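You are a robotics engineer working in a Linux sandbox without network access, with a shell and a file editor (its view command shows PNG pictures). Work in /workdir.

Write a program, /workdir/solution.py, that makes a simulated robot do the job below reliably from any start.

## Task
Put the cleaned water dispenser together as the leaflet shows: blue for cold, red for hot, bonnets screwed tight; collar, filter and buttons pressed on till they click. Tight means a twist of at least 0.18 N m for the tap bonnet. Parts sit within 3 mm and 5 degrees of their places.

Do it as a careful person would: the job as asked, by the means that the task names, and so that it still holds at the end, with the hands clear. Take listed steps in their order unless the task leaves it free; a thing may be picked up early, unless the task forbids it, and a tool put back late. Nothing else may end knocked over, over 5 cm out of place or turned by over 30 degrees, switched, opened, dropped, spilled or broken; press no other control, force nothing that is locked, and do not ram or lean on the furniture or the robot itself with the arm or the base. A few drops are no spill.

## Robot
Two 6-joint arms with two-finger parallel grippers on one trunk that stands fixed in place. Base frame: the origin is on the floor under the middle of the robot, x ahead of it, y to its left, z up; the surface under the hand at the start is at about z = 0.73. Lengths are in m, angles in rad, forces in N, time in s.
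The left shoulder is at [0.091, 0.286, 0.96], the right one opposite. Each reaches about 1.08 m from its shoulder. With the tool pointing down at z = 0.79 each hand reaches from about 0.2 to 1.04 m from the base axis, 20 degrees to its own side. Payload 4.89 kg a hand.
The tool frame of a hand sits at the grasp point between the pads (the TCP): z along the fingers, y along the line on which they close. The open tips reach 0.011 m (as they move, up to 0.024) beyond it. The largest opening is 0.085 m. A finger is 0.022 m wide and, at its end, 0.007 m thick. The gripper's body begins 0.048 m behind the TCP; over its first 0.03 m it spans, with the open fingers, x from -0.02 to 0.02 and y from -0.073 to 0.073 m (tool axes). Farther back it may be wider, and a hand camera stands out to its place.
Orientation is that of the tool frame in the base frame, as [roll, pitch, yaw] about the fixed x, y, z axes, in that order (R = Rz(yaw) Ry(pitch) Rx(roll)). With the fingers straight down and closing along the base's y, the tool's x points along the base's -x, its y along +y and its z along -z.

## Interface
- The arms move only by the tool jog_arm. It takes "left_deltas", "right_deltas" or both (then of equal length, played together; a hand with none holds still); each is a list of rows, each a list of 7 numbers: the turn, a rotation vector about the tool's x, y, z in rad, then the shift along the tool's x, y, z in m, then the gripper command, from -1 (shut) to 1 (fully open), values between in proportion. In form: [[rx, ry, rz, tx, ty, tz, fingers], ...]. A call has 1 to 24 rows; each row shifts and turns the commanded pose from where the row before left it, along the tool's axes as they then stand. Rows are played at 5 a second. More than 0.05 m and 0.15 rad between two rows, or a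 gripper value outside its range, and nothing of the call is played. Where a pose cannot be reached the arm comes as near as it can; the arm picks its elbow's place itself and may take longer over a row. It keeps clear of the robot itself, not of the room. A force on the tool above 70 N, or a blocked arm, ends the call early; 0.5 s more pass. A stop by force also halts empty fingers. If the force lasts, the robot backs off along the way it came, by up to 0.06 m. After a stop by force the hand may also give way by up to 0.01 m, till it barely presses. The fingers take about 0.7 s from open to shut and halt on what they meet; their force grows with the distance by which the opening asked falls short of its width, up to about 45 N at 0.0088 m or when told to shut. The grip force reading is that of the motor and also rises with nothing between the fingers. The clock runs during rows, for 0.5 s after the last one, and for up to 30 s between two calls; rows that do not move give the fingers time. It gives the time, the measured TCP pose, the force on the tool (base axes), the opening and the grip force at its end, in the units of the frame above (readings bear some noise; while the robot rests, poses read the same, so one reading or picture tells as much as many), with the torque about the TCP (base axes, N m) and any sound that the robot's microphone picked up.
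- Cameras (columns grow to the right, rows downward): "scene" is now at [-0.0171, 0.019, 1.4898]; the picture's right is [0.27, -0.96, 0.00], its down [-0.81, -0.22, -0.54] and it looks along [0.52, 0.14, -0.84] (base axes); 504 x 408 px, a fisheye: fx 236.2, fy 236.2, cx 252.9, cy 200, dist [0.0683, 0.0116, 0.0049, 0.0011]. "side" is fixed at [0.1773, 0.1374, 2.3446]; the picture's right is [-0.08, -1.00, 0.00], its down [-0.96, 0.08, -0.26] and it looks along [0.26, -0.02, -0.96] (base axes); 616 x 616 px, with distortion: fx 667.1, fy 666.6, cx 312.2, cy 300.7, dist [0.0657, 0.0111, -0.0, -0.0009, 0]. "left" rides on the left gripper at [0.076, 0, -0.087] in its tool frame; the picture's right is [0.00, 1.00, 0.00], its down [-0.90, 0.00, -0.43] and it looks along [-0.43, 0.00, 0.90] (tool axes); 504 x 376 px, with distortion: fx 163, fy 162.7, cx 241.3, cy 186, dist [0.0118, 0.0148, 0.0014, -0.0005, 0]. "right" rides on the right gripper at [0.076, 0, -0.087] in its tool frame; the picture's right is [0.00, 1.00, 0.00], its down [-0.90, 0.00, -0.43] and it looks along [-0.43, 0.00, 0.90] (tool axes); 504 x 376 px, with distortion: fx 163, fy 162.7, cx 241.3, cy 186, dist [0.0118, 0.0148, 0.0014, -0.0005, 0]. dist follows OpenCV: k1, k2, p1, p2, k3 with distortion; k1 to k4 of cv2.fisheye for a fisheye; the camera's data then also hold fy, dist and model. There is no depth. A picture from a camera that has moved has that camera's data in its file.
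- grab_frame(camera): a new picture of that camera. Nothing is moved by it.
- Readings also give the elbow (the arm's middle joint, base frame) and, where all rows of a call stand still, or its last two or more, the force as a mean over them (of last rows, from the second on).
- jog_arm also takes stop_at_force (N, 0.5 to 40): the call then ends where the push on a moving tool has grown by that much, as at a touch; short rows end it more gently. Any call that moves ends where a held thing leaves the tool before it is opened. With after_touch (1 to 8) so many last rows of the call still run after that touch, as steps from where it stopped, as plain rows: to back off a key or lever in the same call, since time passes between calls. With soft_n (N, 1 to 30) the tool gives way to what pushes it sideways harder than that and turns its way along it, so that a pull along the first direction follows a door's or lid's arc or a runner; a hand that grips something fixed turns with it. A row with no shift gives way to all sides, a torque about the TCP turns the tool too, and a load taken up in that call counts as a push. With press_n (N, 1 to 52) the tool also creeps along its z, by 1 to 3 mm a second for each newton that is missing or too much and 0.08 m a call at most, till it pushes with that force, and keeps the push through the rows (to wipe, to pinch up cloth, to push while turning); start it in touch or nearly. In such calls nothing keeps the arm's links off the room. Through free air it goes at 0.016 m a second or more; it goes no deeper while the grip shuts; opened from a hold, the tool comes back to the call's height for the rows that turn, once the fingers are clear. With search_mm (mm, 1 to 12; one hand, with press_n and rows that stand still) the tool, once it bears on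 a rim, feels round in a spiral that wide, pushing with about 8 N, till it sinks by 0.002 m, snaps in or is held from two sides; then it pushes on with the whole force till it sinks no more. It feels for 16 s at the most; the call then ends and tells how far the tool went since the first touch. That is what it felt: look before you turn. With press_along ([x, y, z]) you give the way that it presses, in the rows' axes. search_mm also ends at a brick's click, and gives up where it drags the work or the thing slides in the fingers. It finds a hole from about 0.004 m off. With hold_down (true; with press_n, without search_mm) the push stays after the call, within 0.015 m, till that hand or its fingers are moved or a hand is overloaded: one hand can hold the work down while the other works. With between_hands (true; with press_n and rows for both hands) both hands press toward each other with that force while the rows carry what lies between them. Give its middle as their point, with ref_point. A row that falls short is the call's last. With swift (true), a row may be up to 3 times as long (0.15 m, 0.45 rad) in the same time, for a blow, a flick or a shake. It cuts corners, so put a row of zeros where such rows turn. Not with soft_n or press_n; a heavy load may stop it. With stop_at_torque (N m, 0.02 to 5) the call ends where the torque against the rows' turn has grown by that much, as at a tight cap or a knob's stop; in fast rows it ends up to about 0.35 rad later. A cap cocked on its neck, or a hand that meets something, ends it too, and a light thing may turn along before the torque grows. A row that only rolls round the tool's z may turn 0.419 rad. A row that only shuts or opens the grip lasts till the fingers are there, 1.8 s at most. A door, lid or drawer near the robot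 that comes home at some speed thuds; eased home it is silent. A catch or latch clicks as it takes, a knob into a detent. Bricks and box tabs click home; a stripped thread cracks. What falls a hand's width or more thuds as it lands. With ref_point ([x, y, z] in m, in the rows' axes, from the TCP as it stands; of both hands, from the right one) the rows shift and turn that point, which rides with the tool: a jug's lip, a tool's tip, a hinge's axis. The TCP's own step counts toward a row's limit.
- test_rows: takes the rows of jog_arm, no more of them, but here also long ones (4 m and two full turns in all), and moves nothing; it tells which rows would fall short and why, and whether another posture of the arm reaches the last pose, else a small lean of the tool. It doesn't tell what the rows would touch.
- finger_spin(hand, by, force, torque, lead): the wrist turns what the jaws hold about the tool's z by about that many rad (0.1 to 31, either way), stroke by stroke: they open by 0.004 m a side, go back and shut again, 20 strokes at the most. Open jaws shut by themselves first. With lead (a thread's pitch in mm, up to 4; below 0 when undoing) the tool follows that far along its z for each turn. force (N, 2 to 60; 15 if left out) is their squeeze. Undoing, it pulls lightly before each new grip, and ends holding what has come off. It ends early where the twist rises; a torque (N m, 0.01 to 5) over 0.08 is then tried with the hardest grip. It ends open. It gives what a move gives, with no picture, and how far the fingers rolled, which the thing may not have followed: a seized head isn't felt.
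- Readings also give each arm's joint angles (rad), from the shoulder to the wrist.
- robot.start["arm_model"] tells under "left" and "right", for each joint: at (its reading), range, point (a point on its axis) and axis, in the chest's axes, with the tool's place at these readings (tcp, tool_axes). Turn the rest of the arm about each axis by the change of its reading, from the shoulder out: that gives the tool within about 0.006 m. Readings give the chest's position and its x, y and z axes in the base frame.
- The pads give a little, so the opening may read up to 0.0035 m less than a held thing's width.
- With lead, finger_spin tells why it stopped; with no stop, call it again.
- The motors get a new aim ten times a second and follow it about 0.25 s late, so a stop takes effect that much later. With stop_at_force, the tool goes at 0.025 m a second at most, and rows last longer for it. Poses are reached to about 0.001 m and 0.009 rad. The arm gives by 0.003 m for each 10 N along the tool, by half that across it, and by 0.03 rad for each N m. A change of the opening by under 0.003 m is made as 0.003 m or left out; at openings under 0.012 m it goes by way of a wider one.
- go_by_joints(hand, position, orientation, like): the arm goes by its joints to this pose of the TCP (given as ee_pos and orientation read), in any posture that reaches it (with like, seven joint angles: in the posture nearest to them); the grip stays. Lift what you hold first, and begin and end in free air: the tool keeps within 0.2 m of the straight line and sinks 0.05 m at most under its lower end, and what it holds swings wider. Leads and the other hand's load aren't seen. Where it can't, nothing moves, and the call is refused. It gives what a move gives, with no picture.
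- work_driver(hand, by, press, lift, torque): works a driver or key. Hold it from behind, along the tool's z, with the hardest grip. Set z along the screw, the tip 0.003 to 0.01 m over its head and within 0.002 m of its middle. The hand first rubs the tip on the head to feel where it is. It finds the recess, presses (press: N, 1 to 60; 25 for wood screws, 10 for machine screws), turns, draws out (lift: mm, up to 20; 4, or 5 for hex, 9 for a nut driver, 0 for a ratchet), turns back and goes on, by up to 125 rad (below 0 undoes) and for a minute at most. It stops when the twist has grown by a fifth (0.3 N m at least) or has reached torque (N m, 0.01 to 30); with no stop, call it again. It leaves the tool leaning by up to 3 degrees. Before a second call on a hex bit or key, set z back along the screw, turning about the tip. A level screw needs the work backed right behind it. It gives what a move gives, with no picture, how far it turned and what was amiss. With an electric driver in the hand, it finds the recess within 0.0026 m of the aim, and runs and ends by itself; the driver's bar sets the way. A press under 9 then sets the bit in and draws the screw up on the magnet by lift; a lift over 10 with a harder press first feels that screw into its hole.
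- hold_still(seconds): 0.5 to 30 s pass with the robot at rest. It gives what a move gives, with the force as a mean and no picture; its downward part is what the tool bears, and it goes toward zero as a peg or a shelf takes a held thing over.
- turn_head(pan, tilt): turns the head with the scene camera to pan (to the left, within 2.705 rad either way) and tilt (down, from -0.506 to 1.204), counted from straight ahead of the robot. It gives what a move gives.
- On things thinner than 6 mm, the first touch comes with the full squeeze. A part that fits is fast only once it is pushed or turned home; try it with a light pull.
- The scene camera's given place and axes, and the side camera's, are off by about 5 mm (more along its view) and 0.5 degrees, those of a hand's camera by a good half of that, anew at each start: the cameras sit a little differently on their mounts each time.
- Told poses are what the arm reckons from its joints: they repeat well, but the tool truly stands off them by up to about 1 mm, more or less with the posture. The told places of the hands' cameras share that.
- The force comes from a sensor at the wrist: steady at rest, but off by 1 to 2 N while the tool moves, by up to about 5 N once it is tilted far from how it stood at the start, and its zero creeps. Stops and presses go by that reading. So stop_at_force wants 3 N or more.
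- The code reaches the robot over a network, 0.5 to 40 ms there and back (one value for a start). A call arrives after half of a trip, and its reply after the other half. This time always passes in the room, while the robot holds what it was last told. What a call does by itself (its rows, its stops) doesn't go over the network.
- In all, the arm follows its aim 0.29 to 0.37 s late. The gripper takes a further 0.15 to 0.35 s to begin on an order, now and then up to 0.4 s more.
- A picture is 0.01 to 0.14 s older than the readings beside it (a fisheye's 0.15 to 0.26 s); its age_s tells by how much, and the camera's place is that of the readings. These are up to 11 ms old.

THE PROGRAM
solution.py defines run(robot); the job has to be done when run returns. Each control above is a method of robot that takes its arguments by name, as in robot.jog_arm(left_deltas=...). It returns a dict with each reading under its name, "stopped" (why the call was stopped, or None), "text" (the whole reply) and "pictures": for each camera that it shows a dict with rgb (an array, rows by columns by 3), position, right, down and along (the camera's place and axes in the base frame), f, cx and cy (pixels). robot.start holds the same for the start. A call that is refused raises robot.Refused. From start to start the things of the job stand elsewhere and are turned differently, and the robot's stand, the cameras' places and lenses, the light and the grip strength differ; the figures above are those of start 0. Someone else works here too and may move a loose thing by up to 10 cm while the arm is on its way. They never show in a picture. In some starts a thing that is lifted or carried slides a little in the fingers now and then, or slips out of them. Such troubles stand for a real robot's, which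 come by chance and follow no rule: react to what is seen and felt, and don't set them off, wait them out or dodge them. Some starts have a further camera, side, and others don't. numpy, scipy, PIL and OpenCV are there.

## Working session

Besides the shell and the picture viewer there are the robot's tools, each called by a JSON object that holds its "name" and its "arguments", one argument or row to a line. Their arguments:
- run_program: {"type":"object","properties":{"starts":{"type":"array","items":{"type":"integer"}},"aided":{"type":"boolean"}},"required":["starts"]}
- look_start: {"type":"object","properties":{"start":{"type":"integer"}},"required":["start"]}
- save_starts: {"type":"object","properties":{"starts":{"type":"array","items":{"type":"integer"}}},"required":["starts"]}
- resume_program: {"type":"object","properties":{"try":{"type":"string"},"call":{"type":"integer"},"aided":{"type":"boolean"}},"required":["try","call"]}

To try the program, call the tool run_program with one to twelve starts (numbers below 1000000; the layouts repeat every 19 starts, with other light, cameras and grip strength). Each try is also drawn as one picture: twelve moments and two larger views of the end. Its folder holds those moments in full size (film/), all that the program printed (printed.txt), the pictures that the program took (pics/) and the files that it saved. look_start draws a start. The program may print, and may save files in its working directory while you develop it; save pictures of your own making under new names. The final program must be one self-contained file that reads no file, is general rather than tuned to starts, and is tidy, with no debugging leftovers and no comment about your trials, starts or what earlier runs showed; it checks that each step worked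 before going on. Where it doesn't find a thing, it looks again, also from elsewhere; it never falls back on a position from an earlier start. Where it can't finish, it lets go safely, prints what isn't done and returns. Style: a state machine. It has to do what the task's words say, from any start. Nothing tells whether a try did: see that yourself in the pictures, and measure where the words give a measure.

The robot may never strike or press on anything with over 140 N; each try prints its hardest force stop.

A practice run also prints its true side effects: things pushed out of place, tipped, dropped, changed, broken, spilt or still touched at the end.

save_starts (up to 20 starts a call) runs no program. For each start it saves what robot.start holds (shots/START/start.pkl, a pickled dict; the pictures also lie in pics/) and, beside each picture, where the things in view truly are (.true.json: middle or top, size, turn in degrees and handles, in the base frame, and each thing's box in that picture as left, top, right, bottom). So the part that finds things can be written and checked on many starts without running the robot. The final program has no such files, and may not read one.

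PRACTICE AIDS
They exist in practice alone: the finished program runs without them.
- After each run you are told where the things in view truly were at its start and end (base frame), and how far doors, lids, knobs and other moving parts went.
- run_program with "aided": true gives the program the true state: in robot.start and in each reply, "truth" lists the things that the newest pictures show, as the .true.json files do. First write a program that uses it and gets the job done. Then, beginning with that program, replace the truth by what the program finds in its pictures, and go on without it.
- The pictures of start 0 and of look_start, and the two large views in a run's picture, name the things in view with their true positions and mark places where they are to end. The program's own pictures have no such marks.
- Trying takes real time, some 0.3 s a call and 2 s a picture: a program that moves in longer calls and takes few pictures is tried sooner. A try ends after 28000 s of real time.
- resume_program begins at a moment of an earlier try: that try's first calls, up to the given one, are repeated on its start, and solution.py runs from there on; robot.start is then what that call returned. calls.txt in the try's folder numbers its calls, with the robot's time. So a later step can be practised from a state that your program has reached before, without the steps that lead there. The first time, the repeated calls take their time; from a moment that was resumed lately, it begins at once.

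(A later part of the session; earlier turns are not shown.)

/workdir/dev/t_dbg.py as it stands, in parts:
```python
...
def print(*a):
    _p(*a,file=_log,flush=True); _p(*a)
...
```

View /tmp/s274.png

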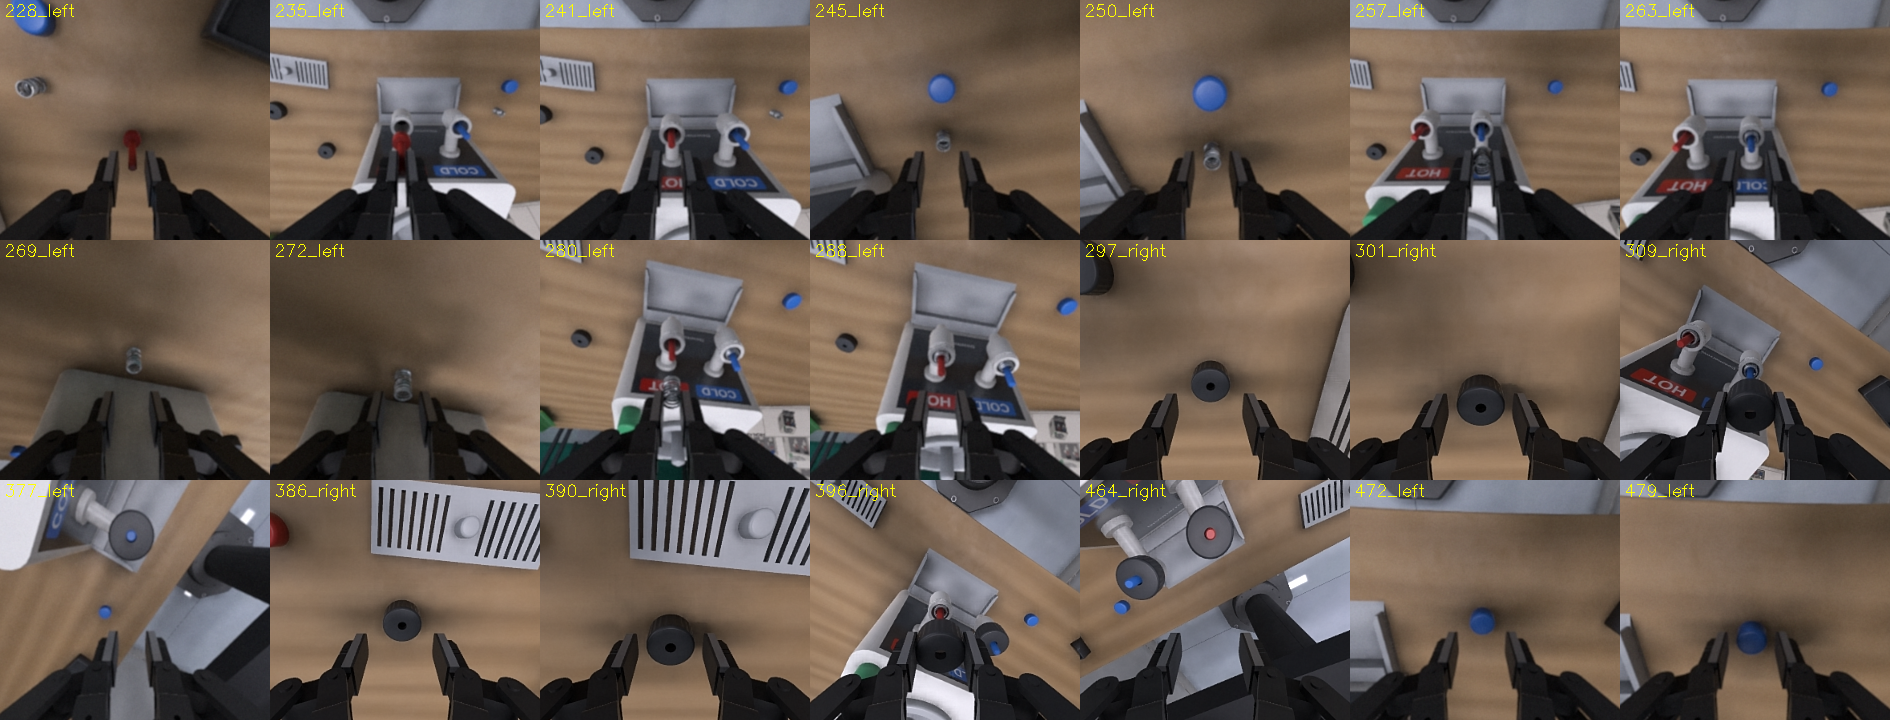

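View /tmp/s277.png

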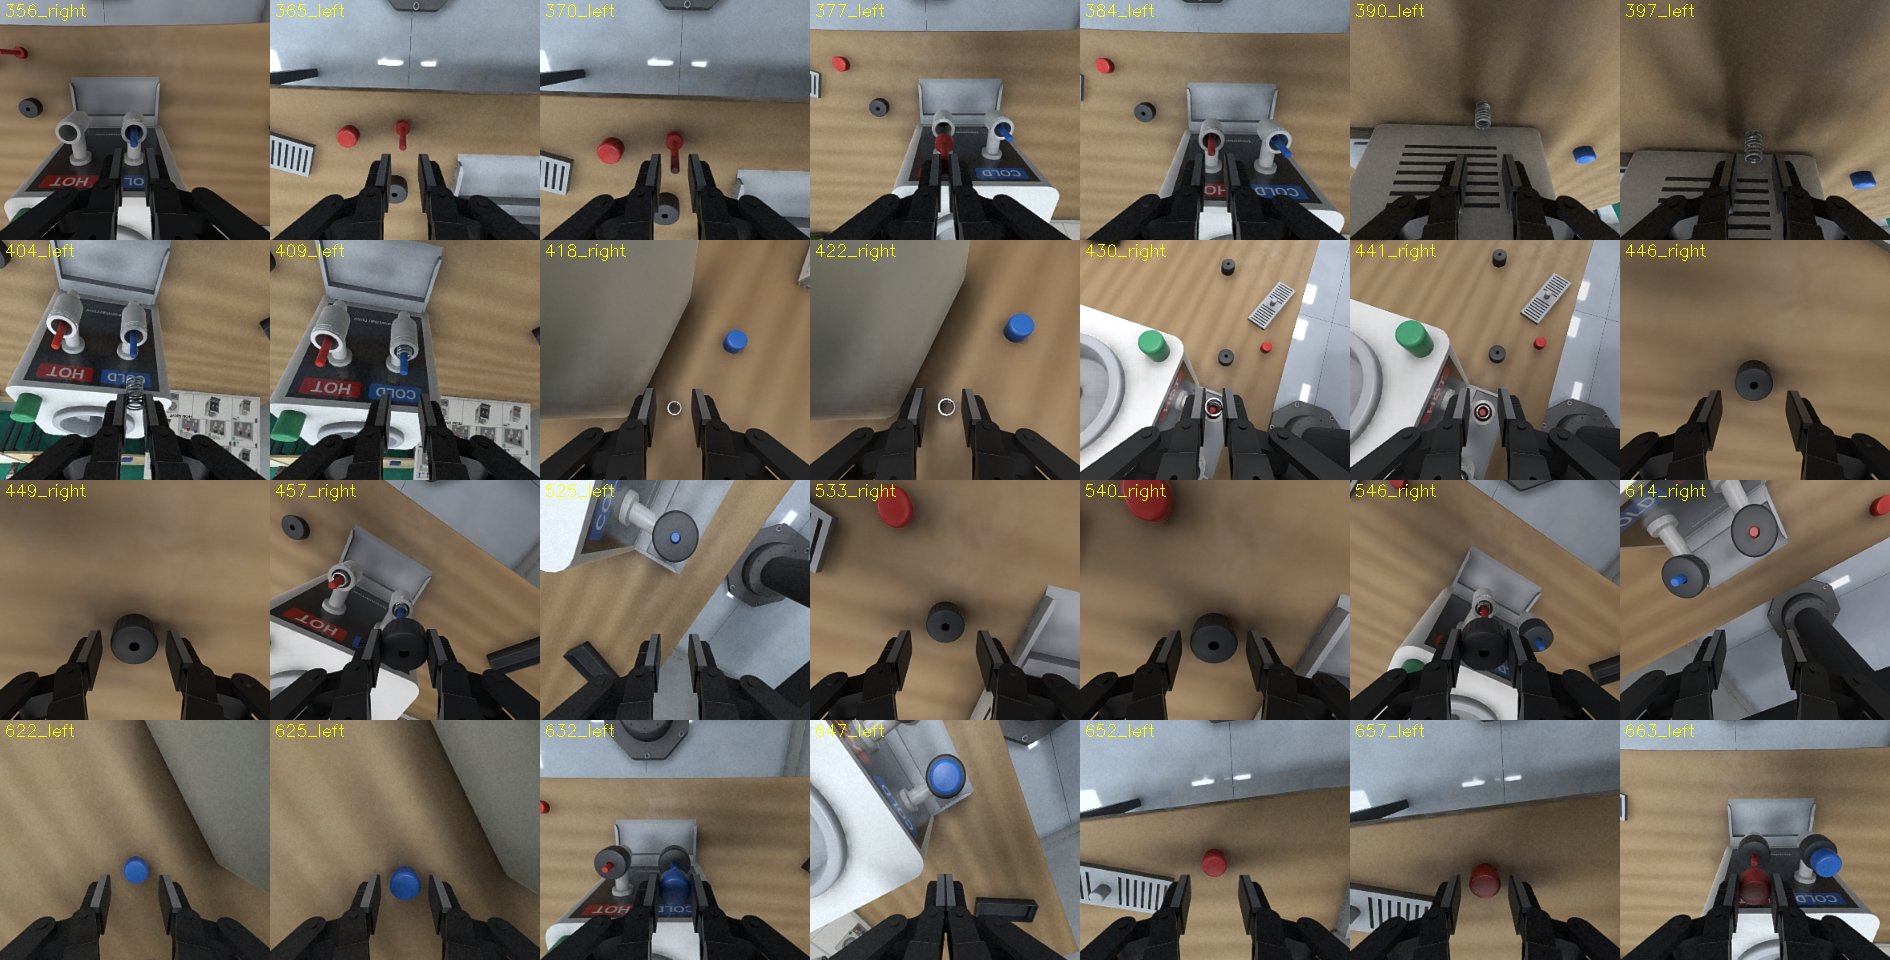

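View /workdir/runs/059_start279/film.png

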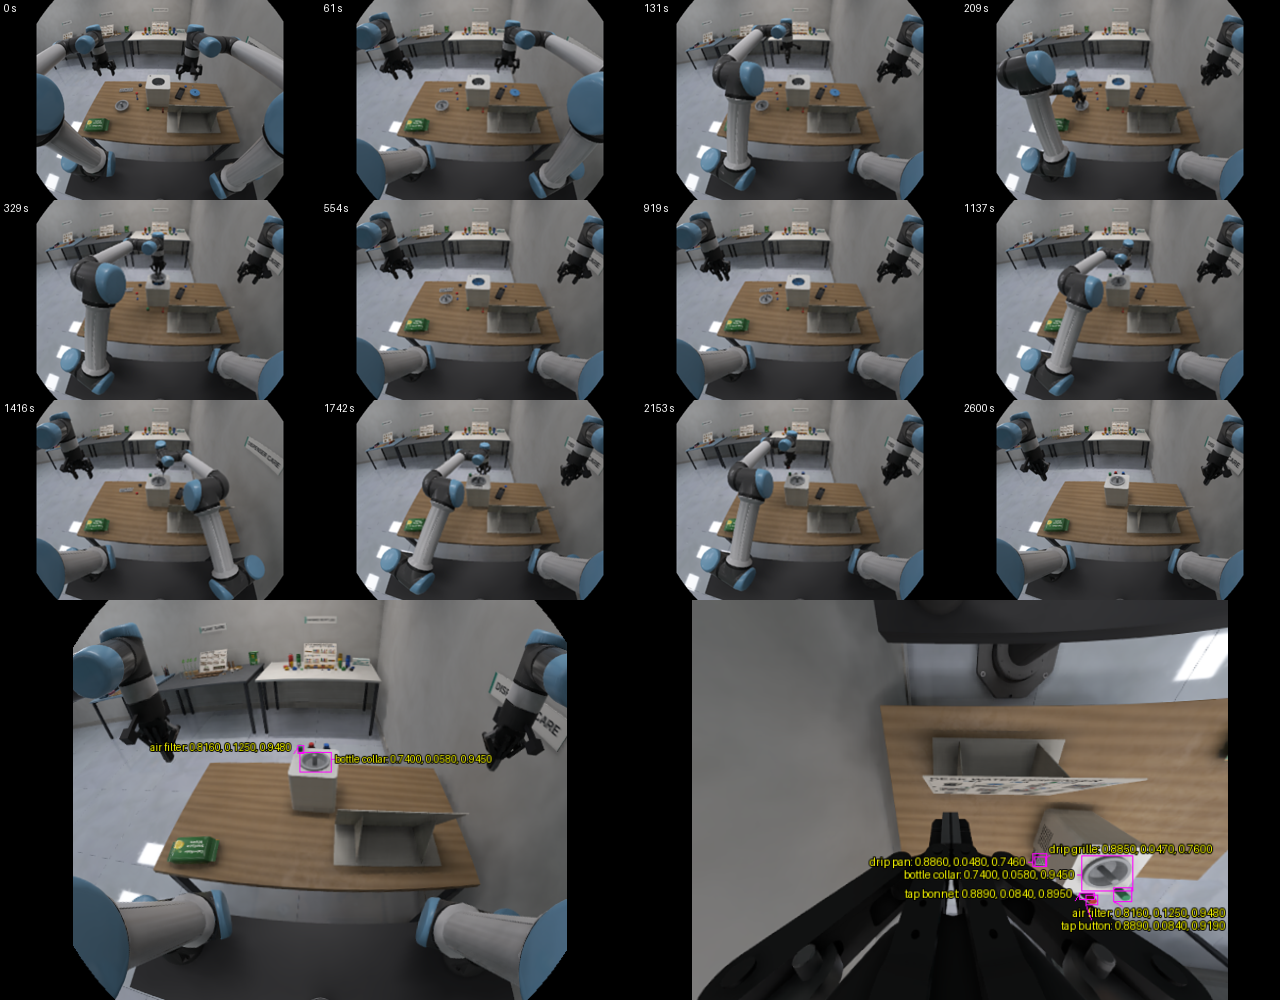

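```bash
cd /workdir && python - <<'E'
import numpy as np, cv2, glob
# true end places (mm): collar, filter, cold bonnet, hot bonnet, cold button, hot button, baffle, pan, grille; pan and grille turn
R={273:[(617,0),(545,-72),(470,35),(470,-35),(470,35),(469,-34),(618,1),(470,0),(470,-1),(90,-90)],
274:[(617,100),(545,28),(470,134),(470,64),(470,134),(469,64),(618,100),(470,98),(469,98),(90,91)],
275:[(615,100),(544,27),(468,133),(469,63),(467,133),(468,63),(616,99),(469,97),(468,96),(91,91)],
276:[(567,-50),(495,-122),(420,-15),(420,-85),(420,-15),(420,-85),(568,-51),(420,-51),(421,-49),(90,-90)],
277:[(716,100),(644,28),(569,135),(569,65),(569,135),(569,65),(715,100),(569,100),(570,101),(90,-90)],
278:[(716,-51),(645,-123),(569,-17),(570,-87),(569,-17),(570,-87),(717,-50),(570,-52),(571,-53),(-89,91)],
279:[(740,58),(816,125),(885,14),(889,84),(885,14),(889,84),(740,57),(886,48),(885,47),(-94,87)],
280:[(767,0),(695,-72),(620,35),(620,-35),(619,35),(619,-35),(768,0),(620,0),(619,1),(-89,-89)],
281:[(666,0),(594,-72),(519,36),(519,-34),(519,35),(518,-34),(666,0),(520,0),(520,-1),(90,-90)],
282:[(567,50),(495,-22),(419,84),(420,14),(420,84),(419,15),(567,50),(420,49),(421,49),(-90,-90)],
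283:[(615,0),(543,-71),(469,37),(468,-33),(469,36),(467,-33),(615,0),(469,2),(468,1),(89,90)],
284:[(717,-50),(645,-122),(570,-15),(570,-85),(570,-15),(570,-85),(717,-49),(569,-50),(568,-50),(90,-90)]}
M=np.array([-2,70+72j,145-35j,145+35j,145-35j,145+35j,-2,145,145])
for s,r in R.items():
    P=np.array([complex(*p) for p in r[:9]]); m,p=M[:6],P[:6]
    rot=np.vdot(m-m.mean(),p-p.mean()); rot/=abs(rot); e=abs(P-(p.mean()+rot*(M-m.mean()))); yaw=np.degrees(np.angle(rot))
    print(s,'yaw %.1f'%((yaw+90)%180-90),'fixed %.1f baffle %.1f pan %.1f grille %.1f'%(e[:6].max(),*e[6:]),'turn',[round((t-yaw)%180-90,1) for t in r[9]])
ims=[]
for s in R:
    im=cv2.imread(sorted(glob.glob(f'runs/059_start{s}/film/*'))[-1]); h,w=im.shape[:2]
    c=cv2.resize(im[int(h*.22):int(h*.72),int(w*.25):int(w*.8)],(440,320),interpolation=cv2.INTER_CUBIC); cv2.putText(c,str(s),(4,18),0,.7,(0,255,255),2); ims.append(c)
cv2.imwrite('/tmp/e.png',np.vstack([np.hstack(ims[i:i+4]) for i in range(0,12,4)]))
E
cat runs/059_start*/printed.txt | grep -c "slipped out"; grep -l "slipped out" runs/059_start*/printed.txt | wc -l; cmp solution.py runs/059_start284/solution.py && echo "solution.py is the tested file"; rm -rf runs/059_*/pics
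```

```text
273 yaw -0.1 fixed 1.1 baffle 1.6 pan 0.3 grille 1.3 turn [np.float64(0.1), np.float64(0.1)]
274 yaw 0.3 fixed 1.0 baffle 1.2 pan 1.2 grille 1.4 turn [np.float64(-0.3), np.float64(0.7)]
275 yaw 0.8 fixed 0.5 baffle 1.4 pan 1.4 grille 2.0 turn [np.float64(0.2), np.float64(0.2)]
276 yaw 0.0 fixed 0.0 baffle 1.4 pan 1.0 grille 1.4 turn [np.float64(0.0), np.float64(0.0)]
277 yaw 0.0 fixed 0.0 baffle 1.0 pan 0.0 grille 1.4 turn [np.float64(0.0), np.float64(0.0)]
278 yaw 0.5 fixed 0.5 baffle 0.9 pan 0.6 grille 1.9 turn [np.float64(0.5), np.float64(0.5)]
279 yaw -3.4 fixed 0.4 baffle 0.7 pan 1.4 grille 2.8 turn [np.float64(-0.6), np.float64(0.4)]
280 yaw 0.0 fixed 0.7 baffle 1.3 pan 0.3 grille 1.2 turn [np.float64(1.0), np.float64(1.0)]
281 yaw -0.3 fixed 0.8 baffle 0.1 pan 1.3 grille 2.0 turn [np.float64(0.3), np.float64(0.3)]
282 yaw 0.3 fixed 1.0 baffle 0.4 pan 0.5 grille 1.4 turn [np.float64(-0.3), np.float64(-0.3)]
283 yaw -0.7 fixed 0.9 baffle 0.3 pan 0.7 grille 0.8 turn [np.float64(-0.3), np.float64(0.7)]
284 yaw 0.0 fixed 0.0 baffle 1.0 pan 1.0 grille 2.0 turn [np.float64(0.0), np.float64(0.0)]
11
6
solution.py is the tested file
```

View /tmp/e.png

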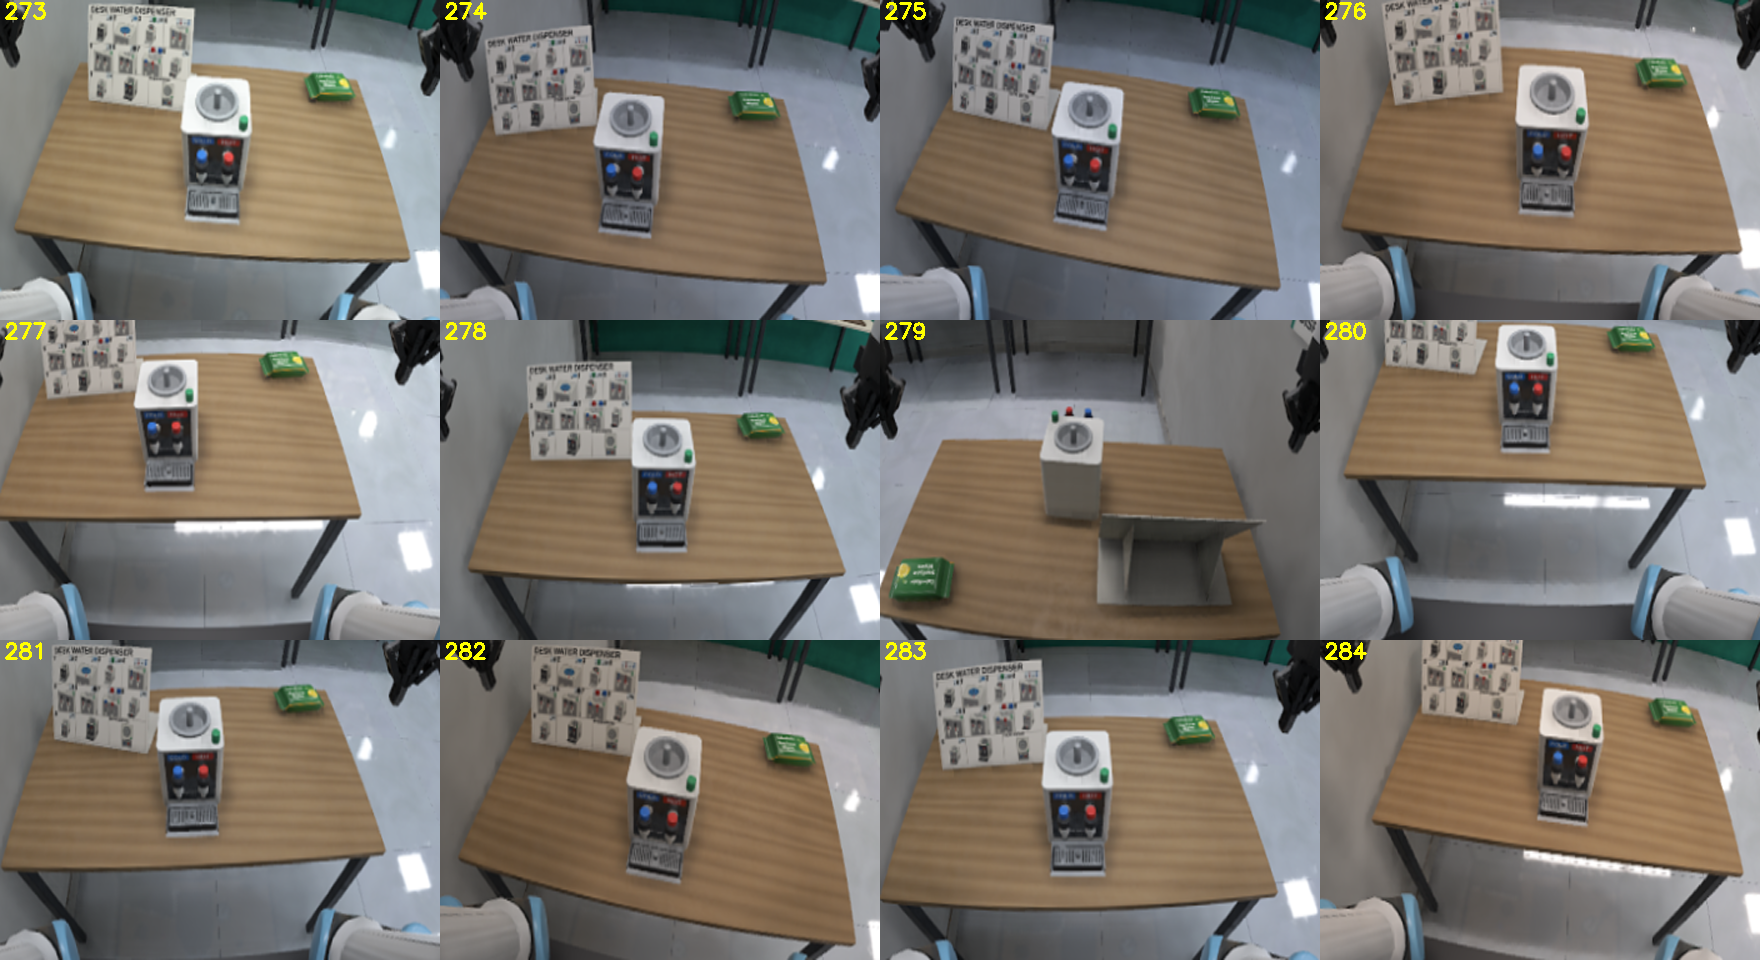

